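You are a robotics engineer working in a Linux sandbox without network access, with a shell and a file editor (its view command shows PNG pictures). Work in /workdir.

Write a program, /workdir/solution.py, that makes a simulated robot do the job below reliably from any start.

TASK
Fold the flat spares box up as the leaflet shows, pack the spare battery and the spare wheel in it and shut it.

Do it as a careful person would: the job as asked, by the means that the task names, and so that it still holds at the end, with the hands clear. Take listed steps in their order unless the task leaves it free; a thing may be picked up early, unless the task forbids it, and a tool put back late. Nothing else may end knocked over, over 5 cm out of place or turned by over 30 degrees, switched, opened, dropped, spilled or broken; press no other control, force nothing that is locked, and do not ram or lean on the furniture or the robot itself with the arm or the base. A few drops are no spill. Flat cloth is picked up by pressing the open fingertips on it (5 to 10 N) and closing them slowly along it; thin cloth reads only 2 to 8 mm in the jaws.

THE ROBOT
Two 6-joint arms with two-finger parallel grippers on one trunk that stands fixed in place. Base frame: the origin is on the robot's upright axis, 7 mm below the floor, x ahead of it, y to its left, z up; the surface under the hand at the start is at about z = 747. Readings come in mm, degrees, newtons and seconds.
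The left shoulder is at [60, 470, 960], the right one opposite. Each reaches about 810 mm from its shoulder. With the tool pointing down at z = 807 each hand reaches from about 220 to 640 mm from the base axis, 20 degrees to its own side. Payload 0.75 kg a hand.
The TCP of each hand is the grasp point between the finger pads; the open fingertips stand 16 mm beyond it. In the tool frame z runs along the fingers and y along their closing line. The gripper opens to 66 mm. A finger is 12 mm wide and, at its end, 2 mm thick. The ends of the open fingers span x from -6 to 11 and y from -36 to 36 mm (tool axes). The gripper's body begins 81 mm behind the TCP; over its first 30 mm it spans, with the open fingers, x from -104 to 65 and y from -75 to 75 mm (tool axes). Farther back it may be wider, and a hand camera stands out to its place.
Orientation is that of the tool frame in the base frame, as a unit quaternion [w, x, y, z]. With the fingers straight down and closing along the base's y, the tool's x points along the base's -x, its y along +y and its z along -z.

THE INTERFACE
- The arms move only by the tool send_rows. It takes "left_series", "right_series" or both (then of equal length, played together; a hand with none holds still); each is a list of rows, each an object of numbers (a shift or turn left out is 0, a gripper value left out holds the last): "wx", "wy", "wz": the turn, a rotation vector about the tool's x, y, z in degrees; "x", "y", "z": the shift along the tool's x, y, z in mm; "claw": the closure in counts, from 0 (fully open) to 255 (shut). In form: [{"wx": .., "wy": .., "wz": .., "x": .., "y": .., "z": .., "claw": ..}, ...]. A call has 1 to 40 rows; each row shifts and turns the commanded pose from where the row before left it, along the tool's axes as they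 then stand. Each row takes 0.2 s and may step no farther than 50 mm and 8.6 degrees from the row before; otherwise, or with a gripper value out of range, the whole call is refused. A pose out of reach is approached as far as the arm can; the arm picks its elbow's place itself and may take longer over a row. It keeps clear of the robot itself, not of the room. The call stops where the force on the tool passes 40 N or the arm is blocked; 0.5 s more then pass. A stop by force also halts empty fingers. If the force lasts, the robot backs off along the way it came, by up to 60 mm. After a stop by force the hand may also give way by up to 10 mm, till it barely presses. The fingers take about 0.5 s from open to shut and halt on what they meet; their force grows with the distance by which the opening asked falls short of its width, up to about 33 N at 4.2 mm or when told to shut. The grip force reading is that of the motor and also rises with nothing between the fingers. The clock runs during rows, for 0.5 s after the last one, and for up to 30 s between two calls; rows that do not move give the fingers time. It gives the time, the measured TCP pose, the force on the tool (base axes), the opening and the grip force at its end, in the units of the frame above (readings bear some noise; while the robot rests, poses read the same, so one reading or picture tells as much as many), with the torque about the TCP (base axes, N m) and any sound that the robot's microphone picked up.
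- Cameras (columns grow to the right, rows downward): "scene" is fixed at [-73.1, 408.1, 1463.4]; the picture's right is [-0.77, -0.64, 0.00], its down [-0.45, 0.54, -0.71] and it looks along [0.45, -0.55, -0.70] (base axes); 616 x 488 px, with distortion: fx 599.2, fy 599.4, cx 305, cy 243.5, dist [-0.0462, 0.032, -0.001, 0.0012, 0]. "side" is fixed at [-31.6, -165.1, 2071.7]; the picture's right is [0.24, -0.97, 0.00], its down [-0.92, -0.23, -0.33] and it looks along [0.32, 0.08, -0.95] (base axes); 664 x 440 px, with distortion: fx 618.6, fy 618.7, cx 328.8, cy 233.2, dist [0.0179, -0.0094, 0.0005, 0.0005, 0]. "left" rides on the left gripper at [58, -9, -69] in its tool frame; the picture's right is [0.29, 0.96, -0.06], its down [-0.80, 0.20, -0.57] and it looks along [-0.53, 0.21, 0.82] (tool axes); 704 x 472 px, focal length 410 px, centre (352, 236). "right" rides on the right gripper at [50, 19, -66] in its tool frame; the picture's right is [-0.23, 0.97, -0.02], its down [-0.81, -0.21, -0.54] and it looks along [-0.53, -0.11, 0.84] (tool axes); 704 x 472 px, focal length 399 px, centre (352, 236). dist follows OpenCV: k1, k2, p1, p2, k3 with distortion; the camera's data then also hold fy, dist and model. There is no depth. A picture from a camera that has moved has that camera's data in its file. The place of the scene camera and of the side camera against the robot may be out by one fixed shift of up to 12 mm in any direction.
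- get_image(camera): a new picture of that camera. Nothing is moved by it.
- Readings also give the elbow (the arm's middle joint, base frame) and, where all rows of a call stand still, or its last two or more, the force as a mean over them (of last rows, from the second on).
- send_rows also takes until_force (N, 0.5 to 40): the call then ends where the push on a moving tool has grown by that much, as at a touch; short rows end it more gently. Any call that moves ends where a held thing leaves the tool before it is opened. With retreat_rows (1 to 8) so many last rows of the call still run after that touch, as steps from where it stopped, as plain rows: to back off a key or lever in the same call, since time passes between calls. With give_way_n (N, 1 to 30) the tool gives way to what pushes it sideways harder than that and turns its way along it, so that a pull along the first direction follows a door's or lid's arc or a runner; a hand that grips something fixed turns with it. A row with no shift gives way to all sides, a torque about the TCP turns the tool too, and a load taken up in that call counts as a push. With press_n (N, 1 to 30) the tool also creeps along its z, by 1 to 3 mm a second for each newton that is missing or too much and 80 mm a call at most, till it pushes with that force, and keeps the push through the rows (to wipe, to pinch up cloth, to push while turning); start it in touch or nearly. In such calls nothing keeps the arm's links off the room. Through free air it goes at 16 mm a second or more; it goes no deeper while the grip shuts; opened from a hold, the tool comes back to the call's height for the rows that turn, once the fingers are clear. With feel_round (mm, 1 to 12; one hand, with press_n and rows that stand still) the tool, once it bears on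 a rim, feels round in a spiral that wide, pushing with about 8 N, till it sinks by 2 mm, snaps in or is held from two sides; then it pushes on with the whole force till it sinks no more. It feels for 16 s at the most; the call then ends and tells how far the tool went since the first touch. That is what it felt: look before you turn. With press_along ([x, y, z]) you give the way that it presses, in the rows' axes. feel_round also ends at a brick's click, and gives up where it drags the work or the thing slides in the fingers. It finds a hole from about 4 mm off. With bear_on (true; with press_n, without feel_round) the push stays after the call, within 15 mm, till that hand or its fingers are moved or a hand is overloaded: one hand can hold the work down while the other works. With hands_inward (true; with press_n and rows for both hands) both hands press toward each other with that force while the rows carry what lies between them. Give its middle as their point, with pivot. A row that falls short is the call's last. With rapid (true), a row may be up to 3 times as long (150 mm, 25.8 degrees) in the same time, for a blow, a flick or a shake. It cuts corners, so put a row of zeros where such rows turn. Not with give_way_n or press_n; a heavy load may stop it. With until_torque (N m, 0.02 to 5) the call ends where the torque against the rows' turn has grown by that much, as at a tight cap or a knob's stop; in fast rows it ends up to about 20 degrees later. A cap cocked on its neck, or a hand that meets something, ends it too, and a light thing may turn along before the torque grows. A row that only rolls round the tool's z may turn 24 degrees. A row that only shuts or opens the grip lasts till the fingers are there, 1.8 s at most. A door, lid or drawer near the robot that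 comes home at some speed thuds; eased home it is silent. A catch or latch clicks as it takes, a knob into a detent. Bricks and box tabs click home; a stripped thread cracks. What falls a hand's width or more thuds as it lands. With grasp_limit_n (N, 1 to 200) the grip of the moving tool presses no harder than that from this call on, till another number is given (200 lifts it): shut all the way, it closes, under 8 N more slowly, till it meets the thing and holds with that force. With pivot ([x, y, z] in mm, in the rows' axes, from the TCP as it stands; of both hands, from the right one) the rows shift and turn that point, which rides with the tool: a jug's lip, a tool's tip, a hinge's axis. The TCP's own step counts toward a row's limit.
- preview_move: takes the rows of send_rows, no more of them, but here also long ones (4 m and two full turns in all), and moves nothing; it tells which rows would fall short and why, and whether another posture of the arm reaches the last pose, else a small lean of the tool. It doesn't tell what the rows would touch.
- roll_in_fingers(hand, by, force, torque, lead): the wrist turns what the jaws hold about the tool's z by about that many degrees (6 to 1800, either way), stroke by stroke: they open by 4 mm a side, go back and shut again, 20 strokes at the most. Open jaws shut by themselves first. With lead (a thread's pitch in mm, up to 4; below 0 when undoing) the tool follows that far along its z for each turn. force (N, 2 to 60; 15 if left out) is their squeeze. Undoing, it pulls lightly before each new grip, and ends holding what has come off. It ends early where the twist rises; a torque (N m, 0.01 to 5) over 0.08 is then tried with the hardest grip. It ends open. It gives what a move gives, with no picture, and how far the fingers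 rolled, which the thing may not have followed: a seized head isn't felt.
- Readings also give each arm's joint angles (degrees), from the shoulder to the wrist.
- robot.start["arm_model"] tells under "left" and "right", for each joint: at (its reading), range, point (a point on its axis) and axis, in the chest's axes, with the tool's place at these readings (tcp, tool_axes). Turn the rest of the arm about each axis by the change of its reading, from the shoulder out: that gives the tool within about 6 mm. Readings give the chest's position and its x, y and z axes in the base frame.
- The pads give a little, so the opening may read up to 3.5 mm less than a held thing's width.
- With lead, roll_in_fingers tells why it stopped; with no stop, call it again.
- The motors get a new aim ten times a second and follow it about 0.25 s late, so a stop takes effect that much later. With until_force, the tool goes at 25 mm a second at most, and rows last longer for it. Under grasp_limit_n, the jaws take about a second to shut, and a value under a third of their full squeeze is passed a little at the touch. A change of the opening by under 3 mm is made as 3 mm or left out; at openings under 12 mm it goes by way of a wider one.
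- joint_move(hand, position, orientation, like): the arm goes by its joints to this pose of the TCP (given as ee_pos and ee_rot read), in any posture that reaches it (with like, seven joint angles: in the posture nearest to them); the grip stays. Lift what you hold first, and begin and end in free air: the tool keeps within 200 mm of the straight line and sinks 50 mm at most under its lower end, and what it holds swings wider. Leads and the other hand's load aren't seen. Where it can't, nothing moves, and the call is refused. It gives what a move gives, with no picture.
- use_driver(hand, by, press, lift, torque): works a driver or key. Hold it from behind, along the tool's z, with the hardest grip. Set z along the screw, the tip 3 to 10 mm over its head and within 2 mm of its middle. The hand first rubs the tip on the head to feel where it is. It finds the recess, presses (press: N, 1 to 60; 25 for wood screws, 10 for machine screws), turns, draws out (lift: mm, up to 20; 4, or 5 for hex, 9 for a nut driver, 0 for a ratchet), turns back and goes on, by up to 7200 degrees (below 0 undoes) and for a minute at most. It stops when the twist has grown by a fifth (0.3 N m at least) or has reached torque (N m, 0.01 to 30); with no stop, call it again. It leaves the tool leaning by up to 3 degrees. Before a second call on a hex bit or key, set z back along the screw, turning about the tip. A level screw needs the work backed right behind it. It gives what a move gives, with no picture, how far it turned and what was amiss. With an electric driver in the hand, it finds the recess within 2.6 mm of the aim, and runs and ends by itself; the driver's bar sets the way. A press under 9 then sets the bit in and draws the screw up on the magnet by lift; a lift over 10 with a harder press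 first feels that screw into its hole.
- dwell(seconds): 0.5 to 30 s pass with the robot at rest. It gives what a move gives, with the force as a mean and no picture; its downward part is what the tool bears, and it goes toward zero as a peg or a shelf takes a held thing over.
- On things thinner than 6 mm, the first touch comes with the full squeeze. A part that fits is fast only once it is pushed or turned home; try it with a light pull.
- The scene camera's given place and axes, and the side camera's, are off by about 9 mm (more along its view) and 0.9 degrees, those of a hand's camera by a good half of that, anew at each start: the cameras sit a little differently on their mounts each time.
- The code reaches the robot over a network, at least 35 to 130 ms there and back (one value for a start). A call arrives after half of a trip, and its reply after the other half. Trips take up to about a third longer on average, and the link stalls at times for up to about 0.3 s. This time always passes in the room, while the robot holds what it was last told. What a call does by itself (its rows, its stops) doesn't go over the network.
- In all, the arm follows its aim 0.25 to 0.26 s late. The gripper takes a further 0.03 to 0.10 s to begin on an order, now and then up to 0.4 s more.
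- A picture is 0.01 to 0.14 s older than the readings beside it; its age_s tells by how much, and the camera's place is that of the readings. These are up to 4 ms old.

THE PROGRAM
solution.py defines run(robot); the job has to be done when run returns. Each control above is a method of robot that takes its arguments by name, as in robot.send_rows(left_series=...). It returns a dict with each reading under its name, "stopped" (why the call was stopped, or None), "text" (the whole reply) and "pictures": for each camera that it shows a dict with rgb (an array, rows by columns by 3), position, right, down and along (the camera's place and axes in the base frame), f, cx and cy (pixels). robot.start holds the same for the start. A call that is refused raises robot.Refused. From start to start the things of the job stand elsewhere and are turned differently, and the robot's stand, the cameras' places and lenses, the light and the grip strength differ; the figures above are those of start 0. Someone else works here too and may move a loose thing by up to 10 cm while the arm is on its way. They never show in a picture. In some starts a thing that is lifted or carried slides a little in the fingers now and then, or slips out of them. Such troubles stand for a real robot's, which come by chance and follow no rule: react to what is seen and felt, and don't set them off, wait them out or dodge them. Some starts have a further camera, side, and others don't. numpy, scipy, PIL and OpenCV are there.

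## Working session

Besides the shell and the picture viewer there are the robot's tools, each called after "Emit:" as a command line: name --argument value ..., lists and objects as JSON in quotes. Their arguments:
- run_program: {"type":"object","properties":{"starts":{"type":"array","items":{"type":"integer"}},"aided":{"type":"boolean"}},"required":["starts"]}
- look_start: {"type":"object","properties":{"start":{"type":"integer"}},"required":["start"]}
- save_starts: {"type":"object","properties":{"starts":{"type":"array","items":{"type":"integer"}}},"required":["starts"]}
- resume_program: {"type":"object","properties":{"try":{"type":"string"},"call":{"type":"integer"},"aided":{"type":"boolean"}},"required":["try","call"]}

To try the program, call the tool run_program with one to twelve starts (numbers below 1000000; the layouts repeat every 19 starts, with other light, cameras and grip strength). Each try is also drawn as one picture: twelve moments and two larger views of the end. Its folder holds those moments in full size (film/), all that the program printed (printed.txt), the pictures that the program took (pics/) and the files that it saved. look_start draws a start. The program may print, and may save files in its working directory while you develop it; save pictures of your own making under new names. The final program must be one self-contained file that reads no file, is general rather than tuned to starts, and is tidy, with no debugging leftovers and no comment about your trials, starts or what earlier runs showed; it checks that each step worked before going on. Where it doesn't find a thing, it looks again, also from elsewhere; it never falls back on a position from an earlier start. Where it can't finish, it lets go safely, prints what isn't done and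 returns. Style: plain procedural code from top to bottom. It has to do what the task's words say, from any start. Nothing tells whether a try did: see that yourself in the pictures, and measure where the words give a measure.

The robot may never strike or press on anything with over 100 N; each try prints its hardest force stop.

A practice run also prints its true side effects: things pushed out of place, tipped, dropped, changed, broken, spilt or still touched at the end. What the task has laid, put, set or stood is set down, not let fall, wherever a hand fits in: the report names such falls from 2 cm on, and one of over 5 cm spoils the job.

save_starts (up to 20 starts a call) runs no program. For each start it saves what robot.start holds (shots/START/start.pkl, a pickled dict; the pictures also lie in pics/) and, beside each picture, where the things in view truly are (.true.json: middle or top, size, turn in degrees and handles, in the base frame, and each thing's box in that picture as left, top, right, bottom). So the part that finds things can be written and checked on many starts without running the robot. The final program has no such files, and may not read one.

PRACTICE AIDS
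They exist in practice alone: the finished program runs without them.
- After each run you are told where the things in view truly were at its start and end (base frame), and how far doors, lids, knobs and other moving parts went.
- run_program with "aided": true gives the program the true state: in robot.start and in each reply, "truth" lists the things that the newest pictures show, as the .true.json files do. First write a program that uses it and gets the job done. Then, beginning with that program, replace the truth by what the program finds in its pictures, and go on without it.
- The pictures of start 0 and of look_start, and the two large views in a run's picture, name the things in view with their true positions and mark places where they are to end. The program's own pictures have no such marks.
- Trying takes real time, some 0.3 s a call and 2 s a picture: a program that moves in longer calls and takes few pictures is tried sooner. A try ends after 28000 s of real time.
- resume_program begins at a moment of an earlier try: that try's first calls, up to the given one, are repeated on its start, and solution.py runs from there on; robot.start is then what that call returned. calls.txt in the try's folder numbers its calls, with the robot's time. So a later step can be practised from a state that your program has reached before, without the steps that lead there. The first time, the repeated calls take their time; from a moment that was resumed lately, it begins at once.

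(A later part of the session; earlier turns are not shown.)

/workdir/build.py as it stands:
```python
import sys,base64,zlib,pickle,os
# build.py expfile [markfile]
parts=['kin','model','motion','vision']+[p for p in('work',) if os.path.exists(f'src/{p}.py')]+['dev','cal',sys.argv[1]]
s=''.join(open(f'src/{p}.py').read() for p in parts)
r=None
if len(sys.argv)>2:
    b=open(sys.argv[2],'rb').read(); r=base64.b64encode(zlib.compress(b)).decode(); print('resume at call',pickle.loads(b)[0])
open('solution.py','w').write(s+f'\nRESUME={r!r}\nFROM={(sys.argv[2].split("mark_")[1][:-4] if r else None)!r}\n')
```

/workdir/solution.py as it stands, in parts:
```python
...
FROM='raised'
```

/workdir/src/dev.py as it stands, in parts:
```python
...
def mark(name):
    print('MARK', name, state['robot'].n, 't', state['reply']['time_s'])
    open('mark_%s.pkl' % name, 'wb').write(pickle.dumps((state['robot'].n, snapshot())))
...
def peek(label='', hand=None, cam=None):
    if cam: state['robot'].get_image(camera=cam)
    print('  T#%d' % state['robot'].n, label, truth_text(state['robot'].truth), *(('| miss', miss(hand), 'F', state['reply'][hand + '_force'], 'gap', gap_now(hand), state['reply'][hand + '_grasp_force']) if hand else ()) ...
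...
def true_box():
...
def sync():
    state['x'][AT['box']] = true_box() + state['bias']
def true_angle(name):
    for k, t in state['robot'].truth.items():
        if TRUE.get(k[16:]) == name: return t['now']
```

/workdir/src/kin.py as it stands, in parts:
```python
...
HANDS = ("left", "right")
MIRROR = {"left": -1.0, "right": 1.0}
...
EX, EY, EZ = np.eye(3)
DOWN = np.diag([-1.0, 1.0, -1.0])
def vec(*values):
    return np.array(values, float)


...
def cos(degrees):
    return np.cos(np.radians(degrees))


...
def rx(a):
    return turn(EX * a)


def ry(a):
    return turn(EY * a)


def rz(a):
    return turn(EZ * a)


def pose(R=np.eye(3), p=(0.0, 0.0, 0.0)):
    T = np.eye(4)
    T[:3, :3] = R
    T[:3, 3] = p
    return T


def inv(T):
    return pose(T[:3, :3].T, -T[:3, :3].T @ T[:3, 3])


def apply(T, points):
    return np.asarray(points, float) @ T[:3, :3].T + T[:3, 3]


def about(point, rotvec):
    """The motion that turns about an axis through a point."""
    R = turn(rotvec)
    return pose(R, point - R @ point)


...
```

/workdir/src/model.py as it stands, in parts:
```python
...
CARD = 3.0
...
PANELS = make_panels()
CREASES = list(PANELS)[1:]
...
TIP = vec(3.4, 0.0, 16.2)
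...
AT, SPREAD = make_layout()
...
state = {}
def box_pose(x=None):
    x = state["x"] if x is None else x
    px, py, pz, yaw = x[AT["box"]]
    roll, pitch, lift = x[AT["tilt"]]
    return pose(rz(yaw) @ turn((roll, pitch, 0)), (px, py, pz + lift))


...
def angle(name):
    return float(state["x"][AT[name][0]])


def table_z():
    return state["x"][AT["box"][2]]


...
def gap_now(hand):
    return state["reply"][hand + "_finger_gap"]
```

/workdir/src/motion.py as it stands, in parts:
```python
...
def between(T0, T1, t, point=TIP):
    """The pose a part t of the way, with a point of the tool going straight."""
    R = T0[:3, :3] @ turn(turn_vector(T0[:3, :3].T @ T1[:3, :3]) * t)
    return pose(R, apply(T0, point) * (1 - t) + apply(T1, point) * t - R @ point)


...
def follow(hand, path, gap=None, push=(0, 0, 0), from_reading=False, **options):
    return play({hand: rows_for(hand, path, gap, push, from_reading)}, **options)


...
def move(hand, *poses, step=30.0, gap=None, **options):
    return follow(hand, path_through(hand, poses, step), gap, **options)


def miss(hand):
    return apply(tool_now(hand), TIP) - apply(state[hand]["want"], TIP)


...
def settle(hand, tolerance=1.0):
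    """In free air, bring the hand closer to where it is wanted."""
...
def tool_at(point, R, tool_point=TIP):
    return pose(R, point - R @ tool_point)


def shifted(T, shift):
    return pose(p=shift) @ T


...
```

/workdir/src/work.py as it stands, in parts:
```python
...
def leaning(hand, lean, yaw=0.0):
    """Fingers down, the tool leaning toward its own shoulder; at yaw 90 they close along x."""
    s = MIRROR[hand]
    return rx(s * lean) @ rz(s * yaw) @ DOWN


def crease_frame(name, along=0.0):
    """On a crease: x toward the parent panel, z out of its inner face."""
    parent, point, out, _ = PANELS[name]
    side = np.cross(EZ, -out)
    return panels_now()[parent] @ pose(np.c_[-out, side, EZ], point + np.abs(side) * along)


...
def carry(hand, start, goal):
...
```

Emit:
resume_program --try "035_start10" --call 102 --aided true

```text
start 10: the program ran to its end; ended at 403 s after 86 calls; force stops 0; side effects: none; picture: runs/037_start10/film.png
truly, at the start (base frame, mm): flat spares box middle [390.0, -187.0, 735.0], turned 179.0 degrees; spare battery middle [449.0, 105.0, 743.0], turned -31.0 degrees; flat spares box inside top [390.0, -189.0, 737.0], turned 179.0 degrees; spare wheel middle [343.0, 54.0, 743.0], turned -85.0 degrees; flat spares box right side middle [274.0, -185.0, 735.0], turned to 0.0 degrees (shut 90.0, open 0.0); flat spares box right front ear middle [276.0, -63.0, 735.0], turned to -0.0 degrees (shut 90.0, open 0.0); flat spares box front wall middle [392.0, -66.0, 735.0], turned to -0.0 degrees (shut 90.0, open 0.0); flat spares box wall top middle [392.0, -39.0, 735.0], turned to -0.0 degrees (shut 90.0, open 0.0); flat spares box right back ear middle [272.0, -305.0, 735.0], turned to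 0.0 degrees (shut 90.0, open 0.0); flat spares box back wall middle [388.0, -308.0, 735.0], turned to -0.0 degrees (shut 90.0, open 0.0); flat spares box inner wall middle [392.0, -12.0, 735.0], turned to 0.0 degrees (shut 90.0, open 0.0); flat spares box left side middle [505.0, -189.0, 735.0], turned to 0.0 degrees (shut 90.0, open 0.0); flat spares box left front ear middle [507.0, -66.0, 735.0], turned to -0.0 degrees (shut 90.0, open 0.0); flat spares box left back ear middle [503.0, -309.0, 735.0], turned to 0.0 degrees (shut 90.0, open 0.0); flat spares box right lid wing middle [280.0, -425.0, 735.0], turned to 0.0 degrees (shut 90.0, open 0.0); flat spares box lid middle [386.0, -423.0, 735.0], turned to 0.0 degrees (shut 90.0, open 0.0)
truly, at the end (base frame, mm): flat spares box middle [388.0, -174.0, 736.0], turned 180.0 degrees; spare battery middle [449.0, 105.0, 743.0], turned -31.0 degrees; flat spares box inside top [388.0, -176.0, 737.0], turned 180.0 degrees; spare wheel middle [341.0, 62.0, 743.0], turned -85.0 degrees; flat spares box left side middle [485.0, -175.0, 759.0], turned to 77.6 degrees (shut 90.0, open 0.0); flat spares box left front ear middle [487.0, -53.0, 759.0], turned to -1.3 degrees (shut 90.0, open 0.0); flat spares box left back ear middle [480.0, -295.0, 760.0], turned to 9.1 degrees (shut 90.0, open 0.0); flat spares box front wall middle [389.0, -54.0, 736.0], turned to 0.8 degrees (shut 90.0, open 0.0); flat spares box back wall middle [387.0, -295.0, 736.0], turned to -0.1 degrees (shut 90.0, open 0.0); flat spares box wall top middle [390.0, -26.0, 736.0], turned to 0.6 degrees (shut 90.0, open 0.0); flat spares box right side middle [293.0, -174.0, 759.0], turned to 80.8 degrees (shut 90.0, open 0.0); flat spares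 box inner wall middle [390.0, 1.0, 737.0], turned to 0.8 degrees (shut 90.0, open 0.0); flat spares box right front ear middle [293.0, -51.0, 759.0], turned to -1.2 degrees (shut 90.0, open 0.0); flat spares box right back ear middle [295.0, -294.0, 760.0], turned to 7.3 degrees (shut 90.0, open 0.0); flat spares box left lid wing middle [492.0, -415.0, 736.0], turned to 0.5 degrees (shut 90.0, open 0.0); spares box leaflet middle [688.0, -343.0, 867.0], turned -88.0 degrees
truly, parts that move: flat spares box right side turns from 90 (shut) to 0 (open) degrees: 0 at the start, 0 to 136.1 on the way, 80.8 at the end; flat spares box right front ear turns from 90 (shut) to 0 (open) degrees: -0 at the start, -6.4 to -0 on the way, -1.2 at the end; flat spares box front wall turns from 90 (shut) to 0 (open) degrees: -0 at the start, -0 to 7 on the way, 0.8 at the end; flat spares box wall top turns from 90 (shut) to 0 (open) degrees: -0 at the start, -0 to 3.4 on the way, 0.6 at the end; flat spares box right back ear turns from 90 (shut) to 0 (open) degrees: 0 at the start, -2 to 22.6 on the way, 7.3 at the end; flat spares box back wall turns from 90 (shut) to 0 (open) degrees: -0 at the start, -9.8 to 1.7 on the way, -0.1 at the end; flat spares box inner wall turns from 90 (shut) to 0 (open) degrees: 0 at the start, 0 to 2.8 on the way, 0.8 at the end; flat spares box left side turns from 90 (shut) to 0 (open) degrees: 0 at the start, 0 to 136 on the way, 77.6 at the end
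```

```bash
cd /workdir && cat $(ls -d runs/* | tail -1)/out.txt
```

```text
#115 off ang 73.7 A [20.2 77.2] B [-19.8  77.2] g 40.0 0.2 [-1. -1. -5.] [ 388.6 -166.4   -0.9] 0
#131 off ang 70.6 A [19.6 76.2] B [-20.4  76.3] g 40.0 0.1 [ 1.  2. -6.] [ 389.6 -169.4   -0.3] 0
MARK forked 131 t 209.6
   at 138 30 136.1 [0.13, -0.33, -0.04]
#142 off ang 81.1 A [23.3 72.5] B [-21.2  72.3] g 44.5 0.0 [-1. -1. -6.] [ 389.8 -169.8   -0.6] 0
   at 138 0 135.9 [-0.01, 0.26, -0.04]
#155 off ang 73.4 A [20.  72.4] B [-25.4  72.7] g 45.4 0.1 [ 2.  1. -5.] [ 388.8 -169.2   -0.6] 0
   at 138 30 136.0 [0.07, -0.33, -0.08]
#169 off ang 81.1 A [22.8 72.3] B [-22.6  72.3] g 45.4 0.1 [-1. -2. -6.] [ 388.6 -170.8   -0.8] 0
   at 138 0 135.7 [0.09, 0.28, -0.02]
   at 90 0 90.0 [-0.14, -0.15, 0.0]
   at 138 0 135.9 [-0.03, 0.25, -0.1]
   at 90 0 90.3 [0.16, -0.16, 0.05]
   at 138 0 136.0 [-0.08, 0.24, -0.08]
#184 off ang 77.6 A [25.1 72.1] B [-20.1  72.2] g 45.2 0.1 [ 2.  0. -5.] [ 388.2 -174.4   -0.5] 0
  T#185 end box [388.0, -174.0, 736.0] 0.0 tilt 0 far side 77.6, far front ear -1.3, far back ear 9.1, near side 80.8, near back ear 7.3
  T#188 end box [388.0, -174.0, 736.0] 0.0 tilt 0 far side 77.6, far front ear -1.3, far back ear 9.1, near side 80.8, near back ear 7.3
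MARK sides 188 t 402.6
```

```bash
cd /workdir && cat > src/exp21.py <<'E'
def jaw(C, p, tilt, flip, gap=0, finger=0, lean=0):
    R = ry(tilt) @ rx(lean * flip) @ rz(90 * flip) @ DOWN
    return C @ tool_at(np.asarray(p, float), R, TIP + EY * finger * flip * gap / 2)
def facing(C, way): return -np.sign(C[:3, 1] @ way)
def tsync():
    sync()
    for n in CREASES:
        a = true_angle(n)
        if a is not None: state['x'][AT[n]] = a
def look():
    for c in state['fixed'][::-1][:1]: state['robot'].get_image(camera=c); tsync()
def show(l, *names):
    b = state['robot'].truth.get('flat spares box', {}); r = state['reply']
    print('#%d' % state['robot'].n, l, [true_angle(n) for n in names], true_box()[[0, 1, 3]], b.get('tilt'), *['| %s g%.0f/%.0f F%s m%s' % (h[0], gap_now(h), r[h + '_grasp_force'], np.round(r[h + '_force']).astype(int), miss(h).round().astype(int)) for h in HANDS])
def arrive(h, T, gap, up=60, low=8):
    move(h, shifted(T, EZ * up), gap=gap); move(h, shifted(T, EZ * low), step=15); settle(h, .7); move(h, T, step=4)
def wait(s): state['reply'] = state['robot'].dwell(seconds=s)
def hold(h, p, n=14, lean=20, yaw=-90):
    R = box_pose()[:3, :3] @ leaning(h, lean, yaw)
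    T = tool_at(apply(box_pose(), (*p, CARD)), R, TIP + 5 * EX * np.clip(-R[2, 0] * 20, -1, 1))
    arrive(h, T, 0, 80); follow(h, [T] * 2, push=-EZ * n)
def rise(h, up=80): move(h, shifted(state[h]['want'], EZ * up), step=15)
def let_go(h, up=60, gap=40):
    follow(h, [state[h]['want']] * 2, gap); rise(h, up)
def grip_wall(h, name, along, r=18, lean=0, camera=None):
    C = crease_frame(name, along); camera = -MIRROR[h] * EY if camera is None else camera
    T = jaw(C, (0, 0, r), 0, facing(C, camera), lean=lean)
    arrive(h, T, 40, 70, 38); follow(h, [T] * 3, 0)
def swing(h, point, axis, angles, **o):
    T = state[h]['want']
    return follow(h, [about(point, axis * a) @ T for a in angles], **o)
def drag(h, x, y, yaw):
    B = box_pose(); T = inv(B) @ state[h]['want']; G = pose(rz(yaw), (x, y, table_z()))
    follow(h, [between(B, G, t, np.zeros(3)) @ T for t in np.linspace(0, 1, 16)[1:]]); state['x'][AT['box']] = x, y, table_z(), yaw
def ear_in(h, name, top=140):
    look()
    C = crease_frame(name); s = np.sign(PANELS[name][1][0])
    up = C[:3, 1] * np.sign(C[2, 1]); out = C[:3, :3] @ ry(angle(name)) @ -EX
    R = np.c_[out, np.cross(-up, out), -up]
    T = tool_at(C[:3, 3] + out * 31 + up * 1, R)
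    arrive(h, T, 36, 60, 28); follow(h, [T] * 3, 0); show('grip', name)
    swing(h, C[:3, 3], C[:3, 1], np.linspace(0, top - angle(name), 20)[1:]); wait(5); show('in', name)
    swing(h, C[:3, 3], C[:3, 1], np.linspace(0, 85 - top, 8)[1:]); let_go(h, gap=30); show('off', name)
def tip(h, name, top):
    C = crease_frame(name)
    for k in range(3): swing(h, C[:3, 3], -C[:3, 1], np.linspace(0, top / 3, 5)[1:]); show('tip', name)
    wait(8); swing(h, C[:3, 3], C[:3, 1], np.linspace(0, top * .4, 5)[1:]); show('back', name)
    rise(HANDS[h == 'left'])
    swing(h, C[:3, 3], C[:3, 1], np.linspace(0, top * .6, 7)[1:]); let_go(h); show('off', name)
def roll_front(h='left'):
    look(); C = crease_frame('front'); flip = facing(C, -EX); th0 = angle('front'); N = ('front', 'rim', 'inner')
    P = lambda p, t, g=0: jaw(C, p, t, flip, g, -1)
    arrive(h, P((-125, 0, 3), -40), 0, 60)
    move(h, P(ry(th0) @ vec(-85, 0, -14), -40), step=8); show('under', *N)
    for ths in np.linspace(th0, 90, 13)[1:].reshape(2, 6):
        follow(h, [P(ry(th) @ vec(-88, 0, -12), np.interp(th, [th0, 90], [-40, -25])) for th in ths]); show('up %d' % ths[-1], *N)
    H = vec(0, 0, 48)
    for ss in np.linspace(0, 96, 17)[1:].reshape(4, 4):
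        follow(h, [P(H + ry(s) @ vec(-3, 0, 42), -25) for s in ss]); show('over %d' % ss[-1], *N)
    follow(h, [P(H + ry(96) @ vec(-3, 0, 42), -25, g) for g in (15, 30, 45, 55)], (15, 30, 45, 55)); show('open', *N)
    for s, t in ((110, -25), (125, -25), (140, -20), (155, -12), (168, -5), (178, 0)):
        p = vec(6.7, 0, 48) + ry(s) @ vec(-1.5, 0, 36); g = (p[0] + 1.5) / cos(t)
        move(h, P(p, t, g), gap=g, step=5); show('down %d' % s, *N)
    follow(h, [state[h]['want']] * 4, 0); show('squeeze', *N)
    state['robot'].get_image(camera='right')
    let_go(h); show('off', *N)
def main():
    if FROM == 'sides':
        state['robot'].get_image(camera='scene'); T = dict(state['robot'].truth)
        for name, x in (('spare wheel', 330), ('spare battery', 440)):
            t = T[name]
            R = rz((t['yaw'] + 90) % 180 - 90 if 'batt' in name else 0) @ DOWN
            carry('left', tool_at(vec(*t['centre'][:2], table_z() + 4), R), tool_at(vec(x, 280, table_z() + 4), DOWN))
        look(); grip_wall('right', 'near side', -40); drag('right', 360, -20, 0); let_go('right'); look()
        hold('right', (0, -60), 10)
        ear_in('left', 'near front ear'); ear_in('left', 'far front ear'); rise('right')
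        look(); mark('ears')
    if FROM in ('sides', 'ears'):
        grip_wall('right', 'near side', -65, lean=10); hold('left', (0, 115), 12, 30, 90); tip('right', 'front', 28)
        look(); mark('tipped')
    hold('right', (0, -50), 18); roll_front(); rise('right'); peek('end', cam='scene'); mark('front')
E
python3 build.py exp21 runs/037_start10/mark_sides.pkl
```

```text
resume at call 188
```

Emit:
resume_program --try "037_start10" --call 188 --aided true

```text
start 10: the program ran to its end; ended at 515 s after 65 calls; force stops 0; side effects: pit box left front ear is still touched; picture: runs/038_start10/film.png
truly, at the start (base frame, mm): flat spares box middle [390.0, -187.0, 735.0], turned 179.0 degrees; spare battery middle [449.0, 105.0, 743.0], turned -31.0 degrees; flat spares box inside top [390.0, -189.0, 737.0], turned 179.0 degrees; spare wheel middle [343.0, 54.0, 743.0], turned -85.0 degrees; flat spares box right side middle [274.0, -185.0, 735.0], turned to 0.0 degrees (shut 90.0, open 0.0); flat spares box right front ear middle [276.0, -63.0, 735.0], turned to -0.0 degrees (shut 90.0, open 0.0); flat spares box front wall middle [392.0, -66.0, 735.0], turned to -0.0 degrees (shut 90.0, open 0.0); flat spares box wall top middle [392.0, -39.0, 735.0], turned to -0.0 degrees (shut 90.0, open 0.0); flat spares box right back ear middle [272.0, -305.0, 735.0], turned to 0.0 degrees (shut 90.0, open 0.0); flat spares box back wall middle [388.0, -308.0, 735.0], turned to -0.0 degrees (shut 90.0, open 0.0); flat spares box inner wall middle [392.0, -12.0, 735.0], turned to 0.0 degrees (shut 90.0, open 0.0); flat spares box left side middle [505.0, -189.0, 735.0], turned to 0.0 degrees (shut 90.0, open 0.0); flat spares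 box left front ear middle [507.0, -66.0, 735.0], turned to -0.0 degrees (shut 90.0, open 0.0); flat spares box left back ear middle [503.0, -309.0, 735.0], turned to 0.0 degrees (shut 90.0, open 0.0); flat spares box right lid wing middle [280.0, -425.0, 735.0], turned to 0.0 degrees (shut 90.0, open 0.0); flat spares box lid middle [386.0, -423.0, 735.0], turned to 0.0 degrees (shut 90.0, open 0.0)
truly, at the end (base frame, mm): flat spares box middle [354.0, -24.0, 736.0], turned 176.0 degrees; spare battery middle [441.0, 282.0, 743.0], turned -1.0 degrees; flat spares box inside top [354.0, -26.0, 737.0], turned 176.0 degrees; spare wheel middle [327.0, 283.0, 743.0], turned -84.0 degrees; flat spares box left front ear middle [460.0, 91.0, 759.0], turned to -1.0 degrees (shut 90.0, open 0.0); flat spares box front wall middle [363.0, 96.0, 736.0], turned to 0.2 degrees (shut 90.0, open 0.0); flat spares box right side middle [259.0, -18.0, 759.0], turned to 81.2 degrees (shut 90.0, open 0.0); flat spares box wall top middle [365.0, 123.0, 736.0], turned to 0.6 degrees (shut 90.0, open 0.0); flat spares box back wall middle [346.0, -145.0, 736.0], turned to 0.0 degrees (shut 90.0, open 0.0); flat spares box right back ear middle [255.0, -138.0, 760.0], turned to 7.4 degrees (shut 90.0, open 0.0); flat spares box inner wall middle [367.0, 150.0, 736.0], turned to 0.8 degrees (shut 90.0, open 0.0); flat spares box left side middle [451.0, -31.0, 759.0], turned to 76.8 degrees (shut 90.0, open 0.0); flat spares box left back ear middle [439.0, -150.0, 760.0], turned to 9.2 degrees (shut 90.0, open 0.0); flat spares box right front ear middle [295.0, 78.0, 764.0], turned to 79.5 degrees (shut 90.0, open 0.0); flat spares box lid middle [338.0, -260.0, 735.0], turned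 to -0.0 degrees (shut 90.0, open 0.0); flat spares box right lid wing middle [232.0, -256.0, 736.0], turned to 0.4 degrees (shut 90.0, open 0.0)
truly, parts that move: flat spares box right side turns from 90 (shut) to 0 (open) degrees: 0 at the start, 0 to 136.1 on the way, 81.2 at the end; flat spares box right front ear turns from 90 (shut) to 0 (open) degrees: -0 at the start, -6.4 to 136.7 on the way, 79.5 at the end; flat spares box front wall turns from 90 (shut) to 0 (open) degrees: -0 at the start, -0 to 7 on the way, 0.2 at the end; flat spares box wall top turns from 90 (shut) to 0 (open) degrees: -0 at the start, -0 to 3.4 on the way, 0.6 at the end; flat spares box right back ear turns from 90 (shut) to 0 (open) degrees: 0 at the start, -2 to 22.6 on the way, 7.4 at the end; flat spares box back wall turns from 90 (shut) to 0 (open) degrees: -0 at the start, -9.8 to 1.7 on the way, 0 at the end; flat spares box inner wall turns from 90 (shut) to 0 (open) degrees: 0 at the start, 0 to 2.8 on the way, 0.8 at the end; flat spares box left side turns from 90 (shut) to 0 (open) degrees: 0 at the start, 0 to 136 on the way, 76.8 at the end
```

```bash
cd /workdir && cat $(ls -d runs/* | tail -1)/out.txt
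```

```text
grip 51.5 12.2
grip 33.5 12.4
   #230 right hand out of reach, approached as far as the arm can: row 24 (row 24: joint 6 at its 
   #231 right hand out of reach, approached as far as the arm can: row 1 (row 1: joint 6 at its en
   #232 right hand out of reach, approached as far as the arm can: row 5 (row 5: joint 6 at its en
   #233 right hand out of reach, approached as far as the arm can: row 1 (row 1: joint 6 at its en
#241 grip [-1.6] [359.6 -17.6  -0.3] 0 | l g2/21 F[-1  4  6] m[-1  0  0] | r g0/16 F[-5 -8  2] m[0 0 0]
#243 in [136.7] [353.6 -24.6  -3.7] 0 | l g2/21 F[-4  8  4] m[-1  0  0] | r g0/16 F[-5 -8  2] m[0 0 0]
#246 off [79.6] [354.6 -24.4  -4. ] 0 | l g30/0 F[ 0  0 -6] m[1 0 0] | r g0/16 F[-5 -9  3] m[0 0 0]
#253 grip [-1.0] [354.4 -24.4  -4. ] 0 | l g2/21 F[-17  14   2] m[ 0  0 -4] | r g0/16 F[-5 -8  2] m[0 0 0]
Traceback (most recent call last):
  File "solution.py", line 738, in run
    main()
    ~~~~^^
  File "solution.py", line 857, in main
    ear_in('left', 'near front ear'); ear_in('left', 'far front ear'); rise('right')
                                      ~~~~~~^^^^^^^^^^^^^^^^^^^^^^^^^
  File "solution.py", line 823, in ear_in
    swing(h, C[:3, 3], C[:3, 1], np.linspace(0, top - angle(name), 20)[1:]); wait(5); show('in', name)
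    ~~~~~^^^^^^^^^^^^^^^^^^^^^^^^^^^^^^^^^^^^^^^^^^^^^^^^^^^^^^^^^^^^^^^^^^
  File "solution.py", line 812, in swing
    return follow(h, [about(point, axis * a) @ T for a in angles], **o)
  File "solution.py", line 356, in follow
    return play({hand: rows_for(hand, path, gap, push, from_reading)}, **options)
                       ~~~~~~~~^^^^^^^^^^^^^^^^^^^^^^^^^^^^^^^^^^^^^
  File "solution.py", line 335, in rows_for
    aims = aims_for(hand, path, np.broadcast_to(push, (len(path), 3)), from_reading)
  File "solution.py", line 309, in aims_for
    raise RuntimeError("the %s hand cannot reach its work" % hand)
RuntimeError: the left hand cannot reach its work
```

```bash
cd /workdir && ls && wc -l src/*.py && cat build.py && cat src/kin.py src/model.py
```

```text
build.py
cams0.pkl
cams1.pkl
fit0.py
fit1.py
fit2.py
fit3.py
fit4.py
fit5.py
fit6.py
geo0.py
lib.py
mont.py
mv.py
pics
plat.py
runs
shots
solution.py
src
start0
summ.py
top.py
truthgeo.pkl
   24 src/cal.py
   65 src/dev.py
   48 src/exp1.py
   45 src/exp10.py
   45 src/exp11.py
   27 src/exp12.py
   46 src/exp13.py
   49 src/exp14.py
   54 src/exp15.py
   56 src/exp16.py
   30 src/exp17.py
   67 src/exp18.py
   73 src/exp19.py
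   29 src/exp2.py
   77 src/exp20.py
   81 src/exp21.py
   38 src/exp3.py
   26 src/exp4.py
   28 src/exp5.py
   34 src/exp6.py
   33 src/exp7.py
   38 src/exp8.py
   41 src/exp9.py
  114 src/kin.py
  148 src/model.py
  158 src/motion.py
  219 src/vision.py
   53 src/work.py
 1746 total
import sys,base64,zlib,pickle,os
# build.py expfile [markfile]
parts=['kin','model','motion','vision']+[p for p in('work',) if os.path.exists(f'src/{p}.py')]+['dev','cal',sys.argv[1]]
s=''.join(open(f'src/{p}.py').read() for p in parts)
r=None
if len(sys.argv)>2:
    b=open(sys.argv[2],'rb').read(); r=base64.b64encode(zlib.compress(b)).decode(); print('resume at call',pickle.loads(b)[0])
open('solution.py','w').write(s+f'\nRESUME={r!r}\nFROM={(sys.argv[2].split("mark_")[1][:-4] if r else None)!r}\n')
import numpy as np
import cv2
from scipy.spatial.transform import Rotation

HANDS = ("left", "right")
MIRROR = {"left": -1.0, "right": 1.0}
SHOULDER = {"left": np.array([60.0, 470.0, 960.0]), "right": np.array([60.0, -470.0, 960.0])}
UPPER_ARM = np.array([59.55, 0.0, 300.0])
FOREARM = 300.0
WRIST_TO_TCP = 199.8
JOINT_LOW = np.array([-175.0, -30.0, 27.0, -175.0, -105.0, -175.0])
JOINT_HIGH = np.array([175.0, 70.0, 178.0, 175.0, 126.0, 175.0])
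EX, EY, EZ = np.eye(3)
DOWN = np.diag([-1.0, 1.0, -1.0])


def vec(*values):
    return np.array(values, float)


def sin(degrees):
    return np.sin(np.radians(degrees))


def cos(degrees):
    return np.cos(np.radians(degrees))


def unit(v):
    return v / np.linalg.norm(v)


def turn(rotvec):
    """Rotation matrix of a rotation vector in degrees."""
    return cv2.Rodrigues(np.radians(np.asarray(rotvec, float)))[0]


def turn_vector(R):
    return Rotation.from_matrix(R).as_rotvec(degrees=True)


def rx(a):
    return turn(EX * a)


def ry(a):
    return turn(EY * a)


def rz(a):
    return turn(EZ * a)


def pose(R=np.eye(3), p=(0.0, 0.0, 0.0)):
    T = np.eye(4)
    T[:3, :3] = R
    T[:3, 3] = p
    return T


def inv(T):
    return pose(T[:3, :3].T, -T[:3, :3].T @ T[:3, 3])


def apply(T, points):
    return np.asarray(points, float) @ T[:3, :3].T + T[:3, 3]


def about(point, rotvec):
    """The motion that turns about an axis through a point."""
    R = turn(rotvec)
    return pose(R, point - R @ point)


def arm_chain(hand, q):
    """Tool pose, joint axes and points on them for six joint angles."""
    s = MIRROR[hand]
    R1 = rz(s * q[0])
    elbow = SHOULDER[hand] + R1 @ ry(q[1]) @ UPPER_ARM
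    R3 = R1 @ ry(q[1] + q[2])
    wrist = elbow + FOREARM * R3[:, 2]
    R5 = R3 @ rz(s * q[3]) @ ry(q[4])
    R6 = R5 @ rz(s * q[5])
    axes = np.array([s * EZ, R1[:, 1], R1[:, 1], s * R3[:, 2], R5[:, 1], s * R5[:, 2]])
    points = np.array([SHOULDER[hand], SHOULDER[hand], elbow, wrist, wrist, wrist])
    return pose(R6, wrist + WRIST_TO_TCP * R6[:, 2]), axes, points


def joints_for(hand, T):
    """Elbow-up joint angles for a tool pose, or None if it is too far."""
    s = MIRROR[hand]
    w = T[:3, 3] - WRIST_TO_TCP * T[:3, 2] - SHOULDER[hand]
    reach, upper = np.linalg.norm(w), np.linalg.norm(UPPER_ARM)
    if reach >= upper + FOREARM:
        return None
    azimuth = np.degrees(np.arctan2(w[1], w[0]))
    slope = np.degrees(np.arctan2(np.hypot(w[0], w[1]), w[2]))
    a = np.degrees(np.arccos((upper ** 2 + reach ** 2 - FOREARM ** 2) / (2 * upper * reach)))
    b = np.degrees(np.arccos((FOREARM ** 2 + reach ** 2 - upper ** 2) / (2 * FOREARM * reach)))
    shoulder = slope - a - np.degrees(np.arctan2(UPPER_ARM[0], UPPER_ARM[2]))
    W = (rz(azimuth) @ ry(slope + b)).T @ T[:3, :3]
    roll, bend, spin = np.degrees([np.arctan2(W[1, 2], W[0, 2]), np.arccos(np.clip(W[2, 2], -1, 1)),
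                                   np.arctan2(W[2, 1], -W[2, 0])])
    return vec(s * azimuth, shoulder, slope + b - shoulder, s * roll, bend, s * spin)


def reachable(hand, T, margin=3.0):
    q = joints_for(hand, T)
    return q is not None and bool(np.all(q > JOINT_LOW + margin) and np.all(q < JOINT_HIGH - margin))


def read_pose(reply, hand):
    w, x, y, z = reply[hand + "_ee_rot"]
    return pose(Rotation.from_quat([x, y, z, w]).as_matrix(), reply[hand + "_ee_pos"])


# ---------------------------------------------------------------- the box and the fingers
# Box frame: origin under the middle of the floor panel, y toward the front wall, z up.

CARD = 3.0


def both_sides(half):
    return half + [(-x, y) for x, y in reversed(half)]


def make_panels():
    """name -> (parent, point on the crease, way that the flat panel points, outline)."""
    panels = {
        "floor": (None, (0, 0), EY, both_sides([(91.5, 96.6), (91.5, -96.6)])),
        "front": ("floor", (0, 96.6), EY, both_sides([(93, 144.6), (93, 101), (91.3, 96.6)])),
        "rim": ("front", (0, 144.6), EY, both_sides([(88.7, 151.3), (88.7, 144.6)])),
        "inner": ("rim", (0, 151.3), EY, both_sides(
            [(32.8, 197.4), (34.8, 200.4), (65.9, 200.4), (67.9, 197.4), (85.8, 197.4), (88.7, 151.3)])),
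        "back": ("floor", (0, -96.6), -EY, both_sides([(91.5, -96.6), (91.5, -144.8)])),
        "lid": ("back", (0, -144.8), -EY, both_sides([(87.3, -144.8), (87.3, -328)])),
        "flap": ("lid", (0, -328), -EY, both_sides([(82.3, -328), (70.4, -367.4)])),
    }
    for side, s in (("near", -1), ("far", 1)):
        for name, parent, (x, y), out, outline in (
                ("side", "floor", (91.5, 0), s * EX, [(91.5, 93), (139.5, 93), (139.5, -93), (91.5, -93)]),
                ("front ear", side + " side", (116, 93), EY,
                 [(94.7, 93), (94.7, 153), (127.6, 153), (137.6, 133), (137.6, 93)]),
                ("back ear", side + " side", (116, -93), -EY,
                 [(137.6, -93), (137.6, -128.3), (127.6, -148.6), (94.7, -148.6), (94.7, -93)]),
                ("wing", "lid", (87.3, -236), s * EX,
                 [(87.3, -150.3), (94.4, -152), (102.2, -157), (109.6, -164.7), (118, -177.1), (126.9, -194.6),
                  (126.9, -305.6), (87.3, -321.2)])):
            panels[side + " " + name] = (parent, (s * x, y), out, [(s * u, v) for u, v in outline][::s])
    return {name: (parent, vec(*point, CARD / 2), out, np.array(outline, float))
            for name, (parent, point, out, outline) in panels.items()}


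PANELS = make_panels()
CREASES = list(PANELS)[1:]
SLOTS = [np.array([(s * 32.1, 87.8), (s * 68.6, 87.8), (s * 68.6, 92.3), (s * 32.1, 92.3)][::s]) for s in (1, -1)]


def inside(outline, points):
    a, b = outline, np.roll(outline, -1, 0)
    x, y = points[:, :1], points[:, 1:2]
    crossing = a[:, 0] + (y - a[:, 1]) * (b[:, 0] - a[:, 0]) / (b[:, 1] - a[:, 1] + 1e-9)
    return (((a[:, 1] > y) != (b[:, 1] > y)) & (x < crossing)).sum(1) % 2 == 1


def make_edge_points():
    """Points along all outlines: panel number, place, outward normal, and whether the card is cut there."""
    rows = []
    for number, outline in [*enumerate(p[3] for p in PANELS.values()), (0, SLOTS[0]), (0, SLOTS[1])]:
        for a, b in zip(outline, np.roll(outline, -1, 0)):
            count = int(np.linalg.norm(b - a) / 4)
            along = unit(b - a)
            rows += [(number, *(a + (b - a) * (k + 0.5) / count), 0, -along[1], along[0], 0) for k in range(count)]
    rows = np.array(rows)
    beyond = rows[:, 1:3] + 0.8 * rows[:, 4:6]
    joined = np.any([inside(p[3], beyond) & (rows[:, 0] != k) for k, p in enumerate(PANELS.values())], axis=0)
    return rows[:, 0].astype(int), rows[:, 1:4], rows[:, 4:7], ~joined


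EDGE_PANEL, EDGE_POINT, EDGE_NORMAL, EDGE_CUT = make_edge_points()

TIP = vec(3.4, 0.0, 16.2)
FINGER = np.array([(-1.6, 0, 16.2), (8.4, 0, 16.2), (-1.6, 1.5, 16.2), (8.4, 1.5, 16.2),
                   (-16.6, 4.2, -25), (15.3, 4.2, -25), (-16.6, 20.1, -25), (16.4, 20.1, -25)])
OPEN = 66.0


def panel_poses(box, angles):
    """For each panel, the map from its place in the flat blank to the room."""
    poses = {"floor": box}
    for name, angle in zip(CREASES, angles):
        parent, point, out, _ = PANELS[name]
        poses[name] = poses[parent] @ about(point, vec(out[1], -out[0], 0) * angle)
    return poses


# ---------------------------------------------------------------- what is known
# One Gaussian estimate holds the box, its creases, and the errors of the joints and the cameras.

def make_layout():
    spreads = {"box": [100, 100, 12, 30], "tilt": [0.01] * 3, "shake": [0.1] * 3 + [0.4] * 3}
    spreads.update({name: [0.01] for name in CREASES})
    for hand in HANDS:
        spreads[hand + " joints"] = [1.0, 0.6, 0.6, 2.5, 1.5, 3.0]
        spreads[hand] = [0.5] * 3 + [6.0] * 3
    for camera in ("scene", "side"):
        spreads[camera] = [1.0] * 3 + [12.0] * 3
    ends = np.cumsum([len(s) for s in spreads.values()])
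    places = {name: np.arange(end - len(s), end) for (name, s), end in zip(spreads.items(), ends)}
    return places, np.concatenate(list(spreads.values()))


AT, SPREAD = make_layout()
AT_CREASES = np.concatenate([AT[name] for name in CREASES])
state = {}


def box_pose(x=None):
    x = state["x"] if x is None else x
    px, py, pz, yaw = x[AT["box"]]
    roll, pitch, lift = x[AT["tilt"]]
    return pose(rz(yaw) @ turn((roll, pitch, 0)), (px, py, pz + lift))


def panels_now(x=None):
    x = state["x"] if x is None else x
    return panel_poses(box_pose(x), x[AT_CREASES])


def angle(name):
    return float(state["x"][AT[name][0]])


def table_z():
    return state["x"][AT["box"][2]]


def loosen(name, spread):
    """Note that a part of the estimate may have changed by about so much."""
    state["P"][AT[name], AT[name]] += np.square(spread)


def expect(name, value, spread):
    state["x"][AT[name]] = value
    loosen(name, spread)


def true_tool(hand, read, joints, x):
    """Where the tool is, given where it is read."""
    return arm_chain(hand, joints + x[AT[hand + " joints"]])[0] @ inv(arm_chain(hand, joints)[0]) @ read


def read_joints(hand):
    return np.delete(state["reply"][hand + "_joint angles"], 2)


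def tool_now(hand):
    return true_tool(hand, read_pose(state["reply"], hand), read_joints(hand), state["x"])


def gap_now(hand):
    return state["reply"][hand + "_finger_gap"]
```

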